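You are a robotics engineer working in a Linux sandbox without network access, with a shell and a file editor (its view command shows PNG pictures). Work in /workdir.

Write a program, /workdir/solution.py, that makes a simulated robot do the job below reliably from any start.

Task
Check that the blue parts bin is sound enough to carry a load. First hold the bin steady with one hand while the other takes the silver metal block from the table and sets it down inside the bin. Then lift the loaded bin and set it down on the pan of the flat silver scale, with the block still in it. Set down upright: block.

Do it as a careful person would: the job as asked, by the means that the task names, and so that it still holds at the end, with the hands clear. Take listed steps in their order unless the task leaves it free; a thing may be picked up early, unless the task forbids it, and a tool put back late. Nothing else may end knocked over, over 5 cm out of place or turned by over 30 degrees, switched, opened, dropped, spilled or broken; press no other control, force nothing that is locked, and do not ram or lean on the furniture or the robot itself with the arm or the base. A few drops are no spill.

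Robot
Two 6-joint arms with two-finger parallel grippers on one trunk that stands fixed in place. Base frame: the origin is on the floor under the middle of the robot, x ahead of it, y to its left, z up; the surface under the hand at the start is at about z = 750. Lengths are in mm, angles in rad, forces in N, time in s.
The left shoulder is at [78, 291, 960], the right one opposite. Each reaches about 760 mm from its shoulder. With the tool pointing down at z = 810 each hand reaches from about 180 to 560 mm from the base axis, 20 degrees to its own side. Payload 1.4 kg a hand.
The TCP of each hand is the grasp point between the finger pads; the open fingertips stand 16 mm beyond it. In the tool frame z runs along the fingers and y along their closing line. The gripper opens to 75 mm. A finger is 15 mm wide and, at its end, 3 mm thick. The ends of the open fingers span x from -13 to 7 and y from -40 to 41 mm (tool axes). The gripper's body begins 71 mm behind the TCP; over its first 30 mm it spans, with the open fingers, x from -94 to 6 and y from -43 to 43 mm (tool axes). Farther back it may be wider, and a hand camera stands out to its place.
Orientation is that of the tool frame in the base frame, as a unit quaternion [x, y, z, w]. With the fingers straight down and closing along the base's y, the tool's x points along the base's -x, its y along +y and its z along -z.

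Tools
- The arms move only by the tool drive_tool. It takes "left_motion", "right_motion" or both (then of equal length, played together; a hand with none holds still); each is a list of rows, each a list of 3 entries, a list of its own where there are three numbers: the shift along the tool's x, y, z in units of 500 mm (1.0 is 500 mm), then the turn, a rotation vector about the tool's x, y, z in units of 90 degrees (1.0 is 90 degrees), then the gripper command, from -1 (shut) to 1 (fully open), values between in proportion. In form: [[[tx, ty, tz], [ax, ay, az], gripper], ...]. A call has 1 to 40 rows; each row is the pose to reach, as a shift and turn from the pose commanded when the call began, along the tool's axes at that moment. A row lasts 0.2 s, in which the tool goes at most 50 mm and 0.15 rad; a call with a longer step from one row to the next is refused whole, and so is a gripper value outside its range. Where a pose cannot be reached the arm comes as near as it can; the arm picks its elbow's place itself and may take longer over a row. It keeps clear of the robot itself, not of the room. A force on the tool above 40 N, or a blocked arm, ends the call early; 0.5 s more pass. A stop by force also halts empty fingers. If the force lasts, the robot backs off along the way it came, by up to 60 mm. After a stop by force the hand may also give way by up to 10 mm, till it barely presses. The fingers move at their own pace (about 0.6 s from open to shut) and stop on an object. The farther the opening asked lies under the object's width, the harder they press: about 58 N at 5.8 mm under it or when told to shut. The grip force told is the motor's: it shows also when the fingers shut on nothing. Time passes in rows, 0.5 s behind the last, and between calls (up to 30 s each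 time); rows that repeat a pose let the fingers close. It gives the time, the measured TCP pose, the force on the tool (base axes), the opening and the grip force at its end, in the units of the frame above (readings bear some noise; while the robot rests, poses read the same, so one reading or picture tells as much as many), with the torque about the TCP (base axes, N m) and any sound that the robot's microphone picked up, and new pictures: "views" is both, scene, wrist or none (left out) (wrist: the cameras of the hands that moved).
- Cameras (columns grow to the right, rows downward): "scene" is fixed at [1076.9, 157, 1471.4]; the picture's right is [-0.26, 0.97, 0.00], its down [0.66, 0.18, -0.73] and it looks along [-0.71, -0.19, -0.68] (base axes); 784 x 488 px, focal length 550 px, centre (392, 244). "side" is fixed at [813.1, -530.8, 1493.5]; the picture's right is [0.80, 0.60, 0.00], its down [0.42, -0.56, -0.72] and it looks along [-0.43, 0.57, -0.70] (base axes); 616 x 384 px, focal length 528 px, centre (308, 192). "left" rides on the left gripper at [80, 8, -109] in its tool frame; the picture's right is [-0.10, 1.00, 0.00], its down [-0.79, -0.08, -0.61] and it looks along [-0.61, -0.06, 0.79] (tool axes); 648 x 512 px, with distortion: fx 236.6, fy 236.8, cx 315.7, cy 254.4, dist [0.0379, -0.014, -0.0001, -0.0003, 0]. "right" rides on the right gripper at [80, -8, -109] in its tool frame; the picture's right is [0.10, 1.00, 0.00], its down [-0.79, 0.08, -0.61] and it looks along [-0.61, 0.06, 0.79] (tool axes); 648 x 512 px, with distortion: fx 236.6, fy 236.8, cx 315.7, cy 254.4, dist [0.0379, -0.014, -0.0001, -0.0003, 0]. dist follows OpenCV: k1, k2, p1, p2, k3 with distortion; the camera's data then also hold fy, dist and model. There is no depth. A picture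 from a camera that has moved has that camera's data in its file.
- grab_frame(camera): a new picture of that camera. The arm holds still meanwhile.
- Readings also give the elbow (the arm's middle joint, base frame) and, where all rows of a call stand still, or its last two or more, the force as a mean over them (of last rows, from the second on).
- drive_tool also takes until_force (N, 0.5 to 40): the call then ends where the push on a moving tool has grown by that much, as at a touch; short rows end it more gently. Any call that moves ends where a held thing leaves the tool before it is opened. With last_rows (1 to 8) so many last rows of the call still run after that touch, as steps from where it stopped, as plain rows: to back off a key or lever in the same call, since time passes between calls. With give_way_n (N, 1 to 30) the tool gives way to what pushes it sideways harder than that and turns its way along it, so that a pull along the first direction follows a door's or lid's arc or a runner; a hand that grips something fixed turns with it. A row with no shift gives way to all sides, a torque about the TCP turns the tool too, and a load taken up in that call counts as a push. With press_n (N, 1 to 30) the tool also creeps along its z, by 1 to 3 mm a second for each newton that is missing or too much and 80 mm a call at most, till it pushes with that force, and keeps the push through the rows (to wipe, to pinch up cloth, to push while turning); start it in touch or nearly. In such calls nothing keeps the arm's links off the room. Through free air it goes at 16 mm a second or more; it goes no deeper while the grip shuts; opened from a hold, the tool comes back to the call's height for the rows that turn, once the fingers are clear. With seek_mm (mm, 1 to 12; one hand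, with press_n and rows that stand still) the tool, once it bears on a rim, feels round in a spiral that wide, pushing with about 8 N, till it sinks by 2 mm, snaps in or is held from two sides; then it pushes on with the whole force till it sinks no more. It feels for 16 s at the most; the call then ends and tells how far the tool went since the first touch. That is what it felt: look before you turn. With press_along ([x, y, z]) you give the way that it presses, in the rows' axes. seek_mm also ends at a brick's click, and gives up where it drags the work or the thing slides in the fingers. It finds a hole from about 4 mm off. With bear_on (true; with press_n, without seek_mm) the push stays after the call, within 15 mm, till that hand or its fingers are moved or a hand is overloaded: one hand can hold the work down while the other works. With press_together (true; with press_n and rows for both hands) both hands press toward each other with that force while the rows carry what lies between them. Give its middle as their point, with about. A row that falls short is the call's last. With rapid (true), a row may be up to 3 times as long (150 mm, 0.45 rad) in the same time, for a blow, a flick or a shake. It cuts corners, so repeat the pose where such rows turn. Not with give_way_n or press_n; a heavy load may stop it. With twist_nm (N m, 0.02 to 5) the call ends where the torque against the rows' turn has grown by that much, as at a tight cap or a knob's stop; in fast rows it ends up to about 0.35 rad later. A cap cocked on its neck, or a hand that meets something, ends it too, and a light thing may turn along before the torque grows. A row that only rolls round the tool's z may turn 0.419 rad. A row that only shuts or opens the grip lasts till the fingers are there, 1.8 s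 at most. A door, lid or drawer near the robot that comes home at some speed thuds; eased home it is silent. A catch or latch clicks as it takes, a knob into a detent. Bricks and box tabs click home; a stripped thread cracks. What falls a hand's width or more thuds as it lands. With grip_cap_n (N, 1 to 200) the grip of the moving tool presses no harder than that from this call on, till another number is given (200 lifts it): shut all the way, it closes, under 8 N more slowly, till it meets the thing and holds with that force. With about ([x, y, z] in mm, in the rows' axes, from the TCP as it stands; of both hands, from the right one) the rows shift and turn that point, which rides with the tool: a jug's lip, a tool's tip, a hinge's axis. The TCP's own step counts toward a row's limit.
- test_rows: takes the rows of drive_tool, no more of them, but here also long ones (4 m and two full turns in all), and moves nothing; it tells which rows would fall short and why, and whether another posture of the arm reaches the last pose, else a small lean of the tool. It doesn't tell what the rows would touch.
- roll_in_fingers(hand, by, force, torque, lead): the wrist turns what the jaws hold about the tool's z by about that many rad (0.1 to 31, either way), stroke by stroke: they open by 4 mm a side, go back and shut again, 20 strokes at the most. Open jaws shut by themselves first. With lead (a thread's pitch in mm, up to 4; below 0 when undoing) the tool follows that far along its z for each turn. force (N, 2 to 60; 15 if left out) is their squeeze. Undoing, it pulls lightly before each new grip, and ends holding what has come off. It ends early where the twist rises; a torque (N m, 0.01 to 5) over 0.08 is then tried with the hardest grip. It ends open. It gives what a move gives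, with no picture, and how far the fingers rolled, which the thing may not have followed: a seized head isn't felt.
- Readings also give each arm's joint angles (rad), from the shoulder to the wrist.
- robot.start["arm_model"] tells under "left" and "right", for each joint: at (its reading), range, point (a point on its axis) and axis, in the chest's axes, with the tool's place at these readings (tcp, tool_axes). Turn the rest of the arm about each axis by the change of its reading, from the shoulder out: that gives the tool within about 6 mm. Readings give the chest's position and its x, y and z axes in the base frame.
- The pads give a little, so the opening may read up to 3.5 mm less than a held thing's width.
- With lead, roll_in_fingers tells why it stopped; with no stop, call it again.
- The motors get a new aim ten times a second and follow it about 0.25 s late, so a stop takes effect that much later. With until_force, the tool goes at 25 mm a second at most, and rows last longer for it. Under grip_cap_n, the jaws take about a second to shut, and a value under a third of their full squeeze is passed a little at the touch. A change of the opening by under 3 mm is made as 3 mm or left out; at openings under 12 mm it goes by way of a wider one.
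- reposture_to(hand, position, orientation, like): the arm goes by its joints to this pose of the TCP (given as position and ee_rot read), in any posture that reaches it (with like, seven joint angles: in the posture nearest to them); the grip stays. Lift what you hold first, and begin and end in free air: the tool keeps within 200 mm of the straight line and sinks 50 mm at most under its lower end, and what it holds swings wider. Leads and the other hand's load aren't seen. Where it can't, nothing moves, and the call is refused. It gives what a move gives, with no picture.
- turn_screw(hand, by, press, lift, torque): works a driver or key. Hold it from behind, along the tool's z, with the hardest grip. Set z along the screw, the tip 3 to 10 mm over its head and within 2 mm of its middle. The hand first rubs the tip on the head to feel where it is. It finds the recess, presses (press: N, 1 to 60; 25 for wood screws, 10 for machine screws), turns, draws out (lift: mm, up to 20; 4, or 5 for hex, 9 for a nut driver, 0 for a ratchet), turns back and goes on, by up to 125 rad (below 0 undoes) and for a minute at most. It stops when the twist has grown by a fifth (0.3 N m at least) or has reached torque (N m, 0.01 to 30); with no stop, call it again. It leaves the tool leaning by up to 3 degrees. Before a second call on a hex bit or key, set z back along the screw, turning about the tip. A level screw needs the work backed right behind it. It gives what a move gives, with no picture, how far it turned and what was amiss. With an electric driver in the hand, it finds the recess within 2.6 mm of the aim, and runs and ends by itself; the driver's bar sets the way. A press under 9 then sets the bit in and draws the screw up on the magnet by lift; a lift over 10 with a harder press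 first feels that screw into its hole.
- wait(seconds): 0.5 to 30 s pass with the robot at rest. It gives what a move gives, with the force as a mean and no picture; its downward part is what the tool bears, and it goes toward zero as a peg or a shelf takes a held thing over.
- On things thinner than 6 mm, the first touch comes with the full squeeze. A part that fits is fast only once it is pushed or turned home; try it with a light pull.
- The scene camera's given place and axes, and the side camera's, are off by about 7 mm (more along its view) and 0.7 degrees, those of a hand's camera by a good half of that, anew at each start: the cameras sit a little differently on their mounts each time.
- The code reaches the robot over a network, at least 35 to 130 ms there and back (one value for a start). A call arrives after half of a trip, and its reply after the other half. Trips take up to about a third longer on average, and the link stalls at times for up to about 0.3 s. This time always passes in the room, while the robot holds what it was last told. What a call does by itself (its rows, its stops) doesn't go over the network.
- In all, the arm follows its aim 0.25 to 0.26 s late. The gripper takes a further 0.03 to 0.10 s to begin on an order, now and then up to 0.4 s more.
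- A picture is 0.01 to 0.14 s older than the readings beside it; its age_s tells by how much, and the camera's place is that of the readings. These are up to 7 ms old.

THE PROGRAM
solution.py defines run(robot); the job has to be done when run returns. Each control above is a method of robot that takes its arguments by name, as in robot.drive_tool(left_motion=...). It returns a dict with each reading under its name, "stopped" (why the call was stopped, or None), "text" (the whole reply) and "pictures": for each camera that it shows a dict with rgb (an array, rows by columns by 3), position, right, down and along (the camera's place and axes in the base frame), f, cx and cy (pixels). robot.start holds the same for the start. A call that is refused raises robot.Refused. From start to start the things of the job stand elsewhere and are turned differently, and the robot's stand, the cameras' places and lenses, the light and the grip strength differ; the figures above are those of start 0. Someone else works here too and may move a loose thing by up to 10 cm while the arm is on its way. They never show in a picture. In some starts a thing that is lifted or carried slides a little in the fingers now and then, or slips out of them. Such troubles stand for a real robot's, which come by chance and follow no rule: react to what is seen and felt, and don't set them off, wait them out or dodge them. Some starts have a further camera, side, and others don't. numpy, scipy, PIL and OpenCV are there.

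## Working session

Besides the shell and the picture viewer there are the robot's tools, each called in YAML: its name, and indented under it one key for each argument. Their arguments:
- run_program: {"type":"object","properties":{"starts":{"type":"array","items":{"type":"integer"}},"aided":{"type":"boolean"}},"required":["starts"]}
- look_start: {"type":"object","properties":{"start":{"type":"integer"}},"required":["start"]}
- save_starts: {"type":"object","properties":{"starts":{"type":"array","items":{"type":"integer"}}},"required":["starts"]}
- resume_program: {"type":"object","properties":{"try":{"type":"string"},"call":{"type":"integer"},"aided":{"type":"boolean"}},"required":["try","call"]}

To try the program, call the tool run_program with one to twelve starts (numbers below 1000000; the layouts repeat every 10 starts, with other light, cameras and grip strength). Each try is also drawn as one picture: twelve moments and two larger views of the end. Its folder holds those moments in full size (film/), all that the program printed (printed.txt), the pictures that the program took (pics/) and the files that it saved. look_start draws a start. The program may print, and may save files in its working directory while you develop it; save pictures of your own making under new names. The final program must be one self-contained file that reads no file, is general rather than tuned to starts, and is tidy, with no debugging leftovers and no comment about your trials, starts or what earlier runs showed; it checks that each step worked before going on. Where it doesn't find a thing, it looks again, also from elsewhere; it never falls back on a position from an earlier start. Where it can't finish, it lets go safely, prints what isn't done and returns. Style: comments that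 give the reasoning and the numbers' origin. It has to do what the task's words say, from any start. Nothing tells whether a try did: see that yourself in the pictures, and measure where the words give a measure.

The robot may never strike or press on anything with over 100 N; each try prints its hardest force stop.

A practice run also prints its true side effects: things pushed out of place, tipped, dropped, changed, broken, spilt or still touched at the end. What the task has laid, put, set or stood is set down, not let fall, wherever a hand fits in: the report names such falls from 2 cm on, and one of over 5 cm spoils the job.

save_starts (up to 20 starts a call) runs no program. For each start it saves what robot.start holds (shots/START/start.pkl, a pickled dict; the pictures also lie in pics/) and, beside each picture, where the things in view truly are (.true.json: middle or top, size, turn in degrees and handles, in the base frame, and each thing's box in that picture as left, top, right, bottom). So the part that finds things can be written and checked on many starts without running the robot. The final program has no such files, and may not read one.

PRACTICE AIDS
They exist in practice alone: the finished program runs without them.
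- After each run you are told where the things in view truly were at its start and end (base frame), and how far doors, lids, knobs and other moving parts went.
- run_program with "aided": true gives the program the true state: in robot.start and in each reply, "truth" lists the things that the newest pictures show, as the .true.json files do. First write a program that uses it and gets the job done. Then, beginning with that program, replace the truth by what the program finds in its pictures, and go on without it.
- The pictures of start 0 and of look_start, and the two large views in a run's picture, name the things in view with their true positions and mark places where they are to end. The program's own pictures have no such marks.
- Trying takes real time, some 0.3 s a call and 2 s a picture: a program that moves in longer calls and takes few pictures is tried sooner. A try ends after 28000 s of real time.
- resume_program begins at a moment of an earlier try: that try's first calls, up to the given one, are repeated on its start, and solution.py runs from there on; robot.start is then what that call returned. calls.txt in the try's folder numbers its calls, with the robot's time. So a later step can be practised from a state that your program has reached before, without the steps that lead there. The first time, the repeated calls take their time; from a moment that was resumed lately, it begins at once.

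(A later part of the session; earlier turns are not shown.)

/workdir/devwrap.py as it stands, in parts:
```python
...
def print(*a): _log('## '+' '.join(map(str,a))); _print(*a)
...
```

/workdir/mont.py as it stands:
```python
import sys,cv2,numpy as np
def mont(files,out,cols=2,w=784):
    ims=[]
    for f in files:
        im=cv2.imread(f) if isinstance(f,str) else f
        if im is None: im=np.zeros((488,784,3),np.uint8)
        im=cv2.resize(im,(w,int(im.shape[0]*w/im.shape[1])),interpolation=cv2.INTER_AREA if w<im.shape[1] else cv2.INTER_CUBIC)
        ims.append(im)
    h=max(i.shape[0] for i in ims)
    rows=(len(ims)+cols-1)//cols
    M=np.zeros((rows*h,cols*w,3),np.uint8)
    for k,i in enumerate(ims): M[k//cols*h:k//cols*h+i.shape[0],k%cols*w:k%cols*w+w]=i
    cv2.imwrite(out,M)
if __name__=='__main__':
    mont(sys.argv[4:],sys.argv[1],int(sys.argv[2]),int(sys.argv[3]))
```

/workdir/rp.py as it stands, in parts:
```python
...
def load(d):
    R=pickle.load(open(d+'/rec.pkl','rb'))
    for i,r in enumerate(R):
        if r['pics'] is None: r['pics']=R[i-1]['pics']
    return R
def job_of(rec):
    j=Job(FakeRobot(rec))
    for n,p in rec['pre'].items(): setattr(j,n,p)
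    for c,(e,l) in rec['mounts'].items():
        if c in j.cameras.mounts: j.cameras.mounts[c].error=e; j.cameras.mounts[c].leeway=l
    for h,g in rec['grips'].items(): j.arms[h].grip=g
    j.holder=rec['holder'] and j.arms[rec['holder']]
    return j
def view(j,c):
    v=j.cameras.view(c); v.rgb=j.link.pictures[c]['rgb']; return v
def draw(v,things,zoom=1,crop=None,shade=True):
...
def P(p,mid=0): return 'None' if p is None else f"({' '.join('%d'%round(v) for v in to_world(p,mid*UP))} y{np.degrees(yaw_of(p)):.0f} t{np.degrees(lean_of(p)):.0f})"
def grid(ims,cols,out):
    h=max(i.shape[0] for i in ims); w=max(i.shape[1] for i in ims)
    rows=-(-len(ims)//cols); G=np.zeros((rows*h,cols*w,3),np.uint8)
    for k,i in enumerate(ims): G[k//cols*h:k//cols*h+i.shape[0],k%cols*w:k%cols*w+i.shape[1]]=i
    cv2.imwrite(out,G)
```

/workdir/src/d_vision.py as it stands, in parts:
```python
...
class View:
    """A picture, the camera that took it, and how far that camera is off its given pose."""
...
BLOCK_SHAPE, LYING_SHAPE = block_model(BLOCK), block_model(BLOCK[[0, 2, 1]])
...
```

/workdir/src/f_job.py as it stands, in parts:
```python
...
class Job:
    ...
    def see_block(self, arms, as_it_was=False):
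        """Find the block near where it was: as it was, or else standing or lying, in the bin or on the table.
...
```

```bash
cd /workdir && ls && cat build.sh && cat t57.py 2>/dev/null || cat v/t57.py; diff <(cat final_b.py) <(cat src/a_head.py src/b_arm_model.py src/c_plan.py src/d_vision.py src/e_motion.py src/f_job.py) | head -150
```

```text
__pycache__
build.sh
dev.py
devwrap.py
exp2.py
exp3.py
film.py
final_a.py
final_b.py
geo.py
kin_try.py
lib0.py
mkexp.py
mont.py
pics
pmap.py
rp.py
rp2.py
runs
shots
solution.py
src
src_v1
src_v2
src_v3
src_v4
src_v5
src_v6
src_v7
start0
summ.py
t1.py
t10.py
t11.py
t12.py
t13.py
t14.py
t15.py
t15b.py
t16.py
t17.py
t18.py
t19.py
t2.py
t20.py
t21.py
t22.py
t23.py
t24.py
t25.py
t26.py
t27.py
t28.py
t29.py
t3.py
t30.py
t31.py
t32.py
t33.py
t34.py
t35.py
t36.py
t37.py
t38.py
t39.py
t4.py
t40.py
t41.py
t42.py
t43.py
t44.py
t45.py
t46.py
t47.py
t48.py
t49.py
t5.py
t50.py
t51.py
t52.py
t53.py
t54.py
t55.py
t56.py
t57.py
t6.py
t7.py
t8.py
t9.py
tplan.py
tr.py
v
cd /workdir; cat src/a_head.py src/b_arm_model.py src/c_plan.py src/d_vision.py src/e_motion.py src/f_job.py "$@" > solution.py; python3 -m py_compile solution.py
# close looks, with and without expect_block; also with the expectation off by 80 mm (as if the block had been moved)
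from rp import *
import rp
from multiprocessing import Pool
_e=View.expect_block
def one(f):
    out=[]; d=f[:-8]; rng=np.random.default_rng(len(d)+int(d.split('start')[1]))
    for r in load(d):
        if r['name']!='see_block' or not r['kw'].get('as_it_was') or len(r['args'][0])!=1: continue
        T=tc(r,'block'); h=r['args'][0][0]; a=rng.uniform(0,6.28); res=[]
        for off in (0,80):
            for new in (0,1):
                try:
                    j=job_of(r); View.expect_block=_e if new else (lambda *a:None); rp.FAINT=0.3 if new else 0.42
                    true=j.block; inside=j.inside_bin(true[0]); j.block=shifted(j.block,off*np.array([np.cos(a),np.sin(a),0]))
                    if j.inside_bin(j.block[0])!=inside: j.block=true
                    s=j.see_block([j.arms[h]],as_it_was=True)
                    res.append((s.score,np.linalg.norm((s.pose[0]-T)[:2]) if s.score else -1,any(v.camera==h for v in s.views)))
                except KeyError: res.append((np.nan,)*3)
        out.append((d[5:],r['n'],np.array(res,float)))
    return out
if __name__=='__main__':
    F=[f for f in sorted(glob.glob('runs/0*/rec.pkl')) if int(f[5:8])>=17]
    R=sum(Pool(2).map(one,F,chunksize=1),[]); A=np.array([r[2] for r in R]); np.set_printoptions(precision=2); print(len(A))
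    for k,n in enumerate(('old','new','old moved','new moved')): print(n,'none',(A[:,k,0]==0).sum(),'hand misses',(A[:,k,2]==0).sum(),'wrong',(A[:,k,1]>22).sum(),'median err',np.nanmedian(A[:,k,1]).round(1),'nan',np.isnan(A[:,k,0]).sum())
    for r in R:
        a=r[2]
        if a[1,2]!=1 or a[1,1]>22 or a[3,1]>22 or a[0,2]!=1: print(r[:2],a.ravel())
643c643
<         grey = np.clip(2.5 - 3.3 * self.warmth / wood_warmth, 0, 1) * np.clip((self.warmth + 0.24) / 0.08, 0, 1)
---
>         self.grey = np.clip(2.5 - 3.3 * self.warmth / wood_warmth, 0, 1) * np.clip((self.warmth + 0.24) / 0.08, 0, 1)
645c645
<         self.metal = grey * np.clip((self.light - wood_light + 0.7) / 0.2, 0, 1)
---
>         self.metal = self.grey * np.clip((self.light - wood_light + 0.7) / 0.2, 0, 1)
647c647
<         self.other = np.maximum(1 - grey, rgb[..., 0] > 248)  # over-exposed, wood is as white as metal
---
>         self.other = np.maximum(1 - self.grey, rgb[..., 0] > 248)  # over-exposed, wood is as white as metal
670,671c670,671
<     def hide(self, centres, radii):
<         """Leave out what these balls cover."""
---
>     def covered(self, centres, radii):
>         """Where the picture has these balls."""
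675c675,682
<         self.open = self.open & ~self.mask(lambda rays: (rays @ centres.T > tangents).any(1))
---
>         return self.mask(lambda rays: (rays @ centres.T > tangents).any(1))
> 
>     def hide(self, centres, radii):
>         self.open = self.open & ~self.covered(centres, radii)
> 
>     def expect_block(self, place):
>         """Around this place dark grey counts as metal too: the block may mirror a hand that is about to take it."""
>         self.metal = np.where(self.covered(place[None], np.linalg.norm(BLOCK) + np.array([15])), self.grey, self.metal)
953a961
> FAINT = 0.3  # but metal against the grey floor has next to no outline, and a tipped camera misses more of it
978,979c986,990
< def locate(shape, views, base, reach, step, turns, allowed=None):
<     """Search for a thing, then fit it and the cameras that see it. The score adds up over these views."""
---
> def locate(shape, views, base, reach, step, turns, allowed=None, expected=False):
>     """Search for a thing, then fit it and the cameras that see it. The score adds up over these views.
> 
>     If the thing is expected at base, a hand's faint match right there is worth a closer try.
>     """
981c992,995
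<     trust = [score**3 / view.doubt(base[0]) * (score > SEEN) for view, (score, _) in zip(views, matches)]
---
>     faint = [expected and view.camera in OTHER and FAINT < score <= SEEN and gap(own, base)[0] < 35
>              for view, (score, own) in zip(views, matches)]
>     trust = [score**3 / view.doubt(base[0]) * (score > SEEN or retry)
>              for view, (score, _), retry in zip(views, matches, faint)]
985,987c999,1001
<     for view, (score, own) in zip(views, matches):
<         if shape is BIN_SHAPE and view.camera in OTHER:
<             score, own = search_camera(shape, view, pose)
---
>     for view, (score, own), retry in zip(views, matches, faint):
>         if retry or shape is BIN_SHAPE and view.camera in OTHER:
>             score, own = search_camera(shape, view, own if retry else pose)
1396c1410
<                            self.inside_bin if in_bin else on_table)
---
>                            self.inside_bin if in_bin else on_table, expected=as_it_was)
1404a1419,1420
>             for view in views:
>                 view.expect_block(last[0])
```

```bash
cd /workdir && cat rp.py && sed -n 1370,1450p <(cat src/a_head.py src/b_arm_model.py src/c_plan.py src/d_vision.py src/e_motion.py src/f_job.py) && tail -60 runs/019_start33/log.txt | cut -c1-220
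```

```text
# offline replay helpers
import time,sys,pickle,glob
exec(''.join(open(f'/workdir/src/{n}.py').read() for n in('a_head','b_arm_model','c_plan','d_vision','e_motion','f_job')))
from mont import mont
np.set_printoptions(precision=1,suppress=True,linewidth=200)
class FakeRobot:
    def __init__(s,rec):
        s.pics={c:{**p,'rgb':cv2.imdecode(p['rgb'],1)} for c,p in rec['pics'].items()}
        s.start={**rec['reply'],'pictures':s.pics}
    def grab_frame(s,camera): raise KeyError(camera)
def load(d):
    R=pickle.load(open(d+'/rec.pkl','rb'))
    for i,r in enumerate(R):
        if r['pics'] is None: r['pics']=R[i-1]['pics']
    return R
def job_of(rec):
    j=Job(FakeRobot(rec))
    for n,p in rec['pre'].items(): setattr(j,n,p)
    for c,(e,l) in rec['mounts'].items():
        if c in j.cameras.mounts: j.cameras.mounts[c].error=e; j.cameras.mounts[c].leeway=l
    for h,g in rec['grips'].items(): j.arms[h].grip=g
    j.holder=rec['holder'] and j.arms[rec['holder']]
    return j
def view(j,c):
    v=j.cameras.view(c); v.rgb=j.link.pictures[c]['rgb']; return v
def draw(v,things,zoom=1,crop=None,shade=True):
    im=np.ascontiguousarray(v.rgb[...,::-1]).copy()
    if shade: im[~v.open]=im[~v.open]*[1,.6,1]
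    im=cv2.resize(im,None,fx=zoom,fy=zoom,interpolation=cv2.INTER_CUBIC)
    for shape,pose in things:
        l,a,f,w=find_edges(v,shape,pose,3)
        for q,ww in zip(v.project(to_world(pose,l)),w):
            cv2.circle(im,tuple(np.round((q+.5)*zoom-.5).astype(int).tolist()),1,(0,255,0) if ww>.5 else (0,0,255),-1)
    if crop is not None:
        c=np.clip(v.project(crop[0]),crop[1],v.size-crop[1]); a=((c-crop[1])*zoom).astype(int); n=int(2*crop[1]*zoom)
        im=im[a[1]:a[1]+n,a[0]:a[0]+n]
    return im
def tc(rec,name):
    t=rec['truth'][{'bin':'blue parts bin','block':'short test block','scale':'parts scale pan'}[name]]
    return np.array(t.get('centre',t.get('top')),float)
def P(p,mid=0): return 'None' if p is None else f"({' '.join('%d'%round(v) for v in to_world(p,mid*UP))} y{np.degrees(yaw_of(p)):.0f} t{np.degrees(lean_of(p)):.0f})"
def grid(ims,cols,out):
    h=max(i.shape[0] for i in ims); w=max(i.shape[1] for i in ims)
    rows=-(-len(ims)//cols); G=np.zeros((rows*h,cols*w,3),np.uint8)
    for k,i in enumerate(ims): G[k//cols*h:k//cols*h+i.shape[0],k%cols*w:k%cols*w+i.shape[1]]=i
    cv2.imwrite(out,G)
        if not found.score or self.scale is None or not self.share_over_scale(found.pose, margin=20):
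            return found
        guesses = [standing(*found.pose[0][:2], yaw_of(found.pose), TABLE_Z + height) for height in (SCALE_HEIGHT, 0)]
        free = follow(BIN_SHAPE, found.views, guesses, spread(12, 5 * DEG))
        return free._replace(score=found.score) if free.score else found

    def see_scale(self, arms):
        """Find the scale. Under the bin it would seem to wander, so once known it moves only on clear signs."""
        views = [view.behind(self.bin, TABLE_Z + SCALE_HEIGHT) for view in self.cameras.views(*arms)]
        if self.scale is None:
            found = locate(SCALE_SHAPE, views, TABLE_MIDDLE, TABLE_REACH, 10, np.arange(0, 180, 5))
            return found._replace(pose=display_first(found.views, found.pose)) if found.score else found
        fixed = views[:len(self.cameras.fixed)]
        gone = max(scale_uncovered(view, self.scale, self.bin) for view in fixed) > 0.03
        found = locate(SCALE_SHAPE, views if gone else fixed, self.scale, MOVED_REACH, 10, np.arange(-60, 61, 5))
        if gone or found.score >= SURE["scale"] and differ(found.pose, self.scale, 15, 5 * DEG):
            return found
        return Sighting(np.inf, self.scale, [])

    def see_block(self, arms, as_it_was=False):
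        """Find the block near where it was: as it was, or else standing or lying, in the bin or on the table.

        Failing that it is sought all over the table, but standing only: many a bright edge passes for a lying block.
        """
        views = self.cameras.views(*arms)
        last = self.block or TABLE_MIDDLE
        was = is_lying(last), self.inside_bin(last[0])
        long_way = last[1][:, 2 if is_lying(last) else 1]
        yaw = np.arctan2(-long_way[0], long_way[1])

        def on_table(places):
            reachable = np.min([np.linalg.norm(places - swivel, axis=1) for swivel in SWIVEL.values()], axis=0) < 700
            gaps = ground_distance(self.bin, places, BIN_FOOT), ground_distance(self.scale, places, SCALE)
            return reachable & (np.min(gaps, axis=0) > 5)

        def attempt(lying, in_bin, middle, reach):
            shape, half, turns = (LYING_SHAPE, BLOCK[0], 18) if lying else (BLOCK_SHAPE, BLOCK[2], 9)
            ground = self.bin[0][2] + BIN_FLOOR if in_bin else TABLE_Z
            found = locate(shape, [view.behind(self.bin, ground + 2 * half) for view in views],
                           standing(*middle[:2], yaw, ground + half), reach, 6, 10 * np.arange(turns),
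                           self.inside_bin if in_bin else on_table, expected=as_it_was)
            if not found.score:
                return found
            # A better match is asked of a wide search, and for a change of state with no fall known.
            unlikely = reach == TABLE_REACH or self.top_known and (lying, in_bin) != was
            pose = same_way(compose(found.pose, LAID) if lying else found.pose, last)
            return Sighting(found.score - 0.15 * unlikely, pose, found.views)

        if as_it_was:
            for view in views:
                view.expect_block(last[0])
            return attempt(*was, last[0], MOVED_REACH)
        found, regions = NOTHING, ((False, last[0], FALL_REACH), (True, self.bin[0], BIN_FOOT[1]))
        if self.block is not None:
            found = best_of(attempt(lying, *region) for lying in (False, True) for region in regions)
        if found.score >= SURE["block"]:
            return found
        return best_of([found, attempt(False, False, TABLE_MIDDLE[0], TABLE_REACH)])

    def look_at(self, arm, target, side):
        """Bring this hand's camera to see target from that side, if there is a way."""
        room = self.room(arm, block=True)
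        for _, pose in plan_view(arm.hand, target, side, room):
            if plan_route(arm.hand, arm.pose, pose, room, FULL_OPENING):
                self.travel(arm, pose)
                return True
        return False

    def seek(self, name, see):
        """Look for a thing till it is surely seen, if need be with each free hand from several places; else None."""
        found, looker = see(self.free_arms), None
        hints = [at_height(pose, TABLE_Z + BLOCK[2])[0] for pose in (getattr(self, name), found.pose) if pose]
        for target, arm in itertools.product(hints + SWEEP, self.free_arms):
            if found.score >= SURE[name]:
                break
            self.park(looker)
            looker = arm
            if self.look_at(arm, target, UP):
                found = see(self.free_arms)
        if found.score >= SURE[name]:
            self.note(name, self.cameras.adopt(found))
94 174s look_at True right [ 437.4 -114.6  787.5] [0. 0. 1.]
98 174s see_block 0.86 (451 -115 772 y92 t90) [454 -126 772 y-161 t90] ri[0,6,-8,0,1,1]
## Trouble: the block is out of reach or sight in the bin.
103 181s see_bin 1.63 (418 -64 812 y-159 t0) [419 -61 812 y-160 t0] sc le[-8,-1,0,0,0,0] ri[1,7,-3,-1,1,1]
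103 181s see_scale inf (672 78 768 y-134 t0) [677 72 768 y-135 t0] 
103 181s see_block 0.42 (344 91 768 y-143 t90) [454 -126 772 y-161 t90] sc
104 192s look_at True left [ 451.4 -114.8  787.5] [0. 0. 1.]
108 192s see_block 0.48 (438 -111 772 y30 t90) [454 -126 772 y-161 t90] le[-9,-2,-5,2,-1,0]
110 206s look_at True right [ 451.4 -114.8  787.5] [0. 0. 1.]
114 206s see_block 0.86 (453 -114 772 y-71 t90) [454 -126 772 y-161 t90] ri[1,7,-4,-1,1,1]
## Trouble: the block is out of reach or sight in the bin.
119 212s see_bin 1.62 (418 -64 812 y-159 t0) [419 -61 812 y-160 t0] sc le[-7,-1,0,0,0,0] ri[0,6,-3,-1,1,1]
119 212s see_scale inf (672 78 768 y-134 t0) [677 72 768 y-135 t0] 
119 212s see_block 0.43 (365 23 772 y-60 t90) [454 -126 772 y-161 t90] le[-7,-1,0,0,0,0]
120 223s look_at True left [ 452.9 -113.6  787.5] [0. 0. 1.]
124 223s see_block 0.54 (439 -114 772 y123 t90) [454 -126 772 y-161 t90] le[-7,-2,0,1,0,0]
126 237s look_at True right [ 452.9 -113.6  787.5] [0. 0. 1.]
130 237s see_block 0.87 (453 -116 772 y-52 t90) [454 -126 772 y-161 t90] ri[0,5,-4,-1,1,1]
## Trouble: the block is out of reach or sight in the bin.
135 244s see_bin 1.65 (419 -64 812 y-159 t0) [419 -61 812 y-160 t0] sc le[-8,-1,0,0,0,0] ri[0,6,-1,-1,1,1]
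135 244s see_scale inf (672 78 768 y-134 t0) [677 72 768 y-135 t0] 
135 244s see_block 0.00 None [454 -126 772 y-161 t90] 
136 255s look_at True left [ 452.9 -115.8  787.5] [0. 0. 1.]
140 255s see_block 0.57 (439 -115 772 y138 t90) [454 -126 772 y-161 t90] le[-7,-2,0,1,0,0]
142 269s look_at True right [ 452.9 -115.8  787.5] [0. 0. 1.]
146 269s see_block 0.85 (453 -116 772 y172 t90) [454 -126 772 y-161 t90] ri[1,5,-8,0,1,1]
## Trouble: the block is out of reach or sight in the bin.
151 276s see_bin 1.63 (419 -64 812 y-159 t0) [419 -61 812 y-160 t0] sc le[-7,-1,0,0,-1,0] ri[0,6,-2,-1,1,1]
151 276s see_scale inf (672 78 768 y-134 t0) [677 72 768 y-135 t0] 
151 276s see_block 0.43 (586 -326 768 y7 t90) [454 -126 772 y-161 t90] si
152 287s look_at True left [ 452.5 -115.7  787.5] [0. 0. 1.]
156 287s see_block 0.56 (440 -117 772 y-179 t90) [454 -126 772 y-161 t90] le[-7,-2,0,0,0,0]
158 301s look_at True right [ 452.5 -115.7  787.5] [0. 0. 1.]
162 301s see_block 0.84 (452 -116 772 y-83 t90) [454 -126 772 y-161 t90] ri[1,5,-9,0,1,1]
## Trouble: the block is out of reach or sight in the bin.
167 307s see_bin 1.62 (419 -64 812 y-159 t0) [419 -61 812 y-160 t0] sc le[-7,-1,0,0,0,0] ri[0,7,-2,-1,1,1]
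167 307s see_scale inf (672 78 768 y-134 t0) [677 72 768 y-135 t0] 
167 307s see_block 0.00 None [454 -126 772 y-161 t90] 
168 318s look_at True left [ 452.5 -116.   787.5] [0. 0. 1.]
172 318s see_block 0.56 (440 -116 772 y141 t90) [454 -126 772 y-161 t90] le[-6,-2,-1,1,0,0]
174 332s look_at True right [ 452.5 -116.   787.5] [0. 0. 1.]
178 332s see_block 0.83 (452 -114 772 y-71 t90) [454 -126 772 y-161 t90] ri[0,7,-4,-1,1,1]
## Trouble: the block is out of reach or sight in the bin.
183 339s see_bin 1.64 (420 -64 812 y-159 t0) [419 -61 812 y-160 t0] sc le[-6,-2,0,0,0,0] ri[1,6,-1,-1,1,1]
183 339s see_scale inf (672 78 768 y-134 t0) [677 72 768 y-135 t0] 
183 339s see_block 0.00 None [454 -126 772 y-161 t90] 
184 350s look_at True left [ 451.6 -114.   787.5] [0. 0. 1.]
188 350s see_block 0.49 (439 -120 772 y-40 t90) [454 -126 772 y-161 t90] le[-7,-2,-1,0,-1,0]
190 364s look_at True right [ 451.6 -114.   787.5] [0. 0. 1.]
194 364s see_block 0.86 (453 -116 772 y47 t90) [454 -126 772 y-161 t90] ri[2,5,-8,0,1,1]
## Trouble: the block is out of reach or sight in the bin.
199 371s see_bin 1.63 (420 -64 812 y-159 t0) [419 -61 812 y-160 t0] sc le[-7,-1,-1,0,0,0] ri[0,6,-2,-1,1,1]
199 371s see_scale inf (672 78 768 y-134 t0) [677 72 768 y-135 t0] 
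199 371s see_block 0.44 (345 92 768 y29 t90) [454 -126 772 y-161 t90] sc
200 381s look_at True left [ 453.4 -116.1  787.5] [0. 0. 1.]
204 381s see_block 0.50 (440 -116 772 y152 t90) [454 -126 772 y-161 t90] le[-6,-2,-2,0,0,0]
206 394s look_at True right [ 453.4 -116.1  787.5] [0. 0. 1.]
210 394s see_block 0.83 (452 -115 772 y-71 t90) [454 -126 772 y-161 t90] ri[0,6,-3,-1,1,1]
## Trouble: the block is out of reach or sight in the bin.
## Not done: the block does not stand in the bin, and the loaded bin is not on the scale's pan.
```

```bash
cd /workdir && export OMP_NUM_THREADS=1 OPENBLAS_NUM_THREADS=1 && grep -n -E "^(7[0-9]|8[0-9]|9[0-3]) |##" runs/019_start33/log.txt | head -40 | cut -c1-200; grep -n "as_it_was" src/*.py; cat > t58.py <<'E'
from rp import *
import rp
_e=View.expect_block
ims=[]
for r in load('runs/019_start33'):
    if r['name']=='see_block' and r['n']==82 and r['kw'].get('as_it_was'):
        for new in (0,1):
            j=job_of(r); View.expect_block=_e if new else (lambda *a:None); rp.FAINT=0.3 if new else 0.42
            h=r['args'][0][0]
            print('expected',P(j.block),'truth',r['truth']['short test block'])
            s=j.see_block([j.arms[h]],as_it_was=True)
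            print(new,s.score,P(s.pose),[v.camera for v in s.views])
            v=view(j,h)
            ims.append(draw(v,[(BLOCK_SHAPE,s.pose)] if s.score else [],1.5))
grid(ims,2,'v/o.png')
E
python3 t58.py
```

```text
14:## Trouble: it slipped (injected).
21:## Trouble: the block is out of reach or sight in the bin.
29:## Trouble: the block is out of reach or sight in the bin.
34:73 131s see_block 0.60 (437 -115 772 y179 t90) [454 -126 772 y-161 t90] le[-8,0,-1,0,0,0]
35:82 145s see_block 0.00 None [454 -126 772 y-161 t90] 
36:## Trouble: the block is out of sight.
37:87 150s see_bin 1.64 (418 -63 812 y-159 t0) [419 -61 812 y-160 t0] sc le[-9,0,0,0,0,0] ri[0,7,-2,-1,1,1]
38:87 150s see_scale inf (672 78 768 y-134 t0) [677 72 768 y-135 t0] 
39:87 150s see_block 0.44 (342 93 768 y-161 t90) [454 -126 772 y-161 t90] sc
40:88 160s look_at True left [ 437.4 -114.6  787.5] [0. 0. 1.]
41:92 160s see_block 0.57 (437 -110 772 y48 t90) [454 -126 772 y-161 t90] le[-9,-2,-4,2,-1,0]
44:## Trouble: the block is out of reach or sight in the bin.
52:## Trouble: the block is out of reach or sight in the bin.
60:## Trouble: the block is out of reach or sight in the bin.
68:## Trouble: the block is out of reach or sight in the bin.
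76:## Trouble: the block is out of reach or sight in the bin.
84:## Trouble: the block is out of reach or sight in the bin.
92:## Trouble: the block is out of reach or sight in the bin.
100:## Trouble: the block is out of reach or sight in the bin.
101:## Not done: the block does not stand in the bin, and the loaded bin is not on the scale's pan.
src/f_job.py:100:    def see_block(self, arms, as_it_was=False):
src/f_job.py:121:                           self.inside_bin if in_bin else on_table, expected=as_it_was)
src/f_job.py:129:        if as_it_was:
src/f_job.py:186:                found = self.see_block([arm], as_it_was=True)
src/f_job.py:373:        self.take(arm, "block", hold, BLOCK_OPENING, (32, 40), lambda arms: self.see_block(arms, as_it_was=True))
expected (437 -115 772 y179 t90) truth {'name': 'short test block', 'centre': [454.0, -126.0, 772.0], 'size': [36.0, 36.0, 75.0], 'yaw': -161.0, 'tilt': 90, 'foot_top_z': [754.0, 790.0]}
0 0.0 None []
expected (437 -115 772 y179 t90) truth {'name': 'short test block', 'centre': [454.0, -126.0, 772.0], 'size': [36.0, 36.0, 75.0], 'yaw': -161.0, 'tilt': 90, 'foot_top_z': [754.0, 790.0]}
1 0.5620031417008563 (450 -95 772 y91 t90) ['right']
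```

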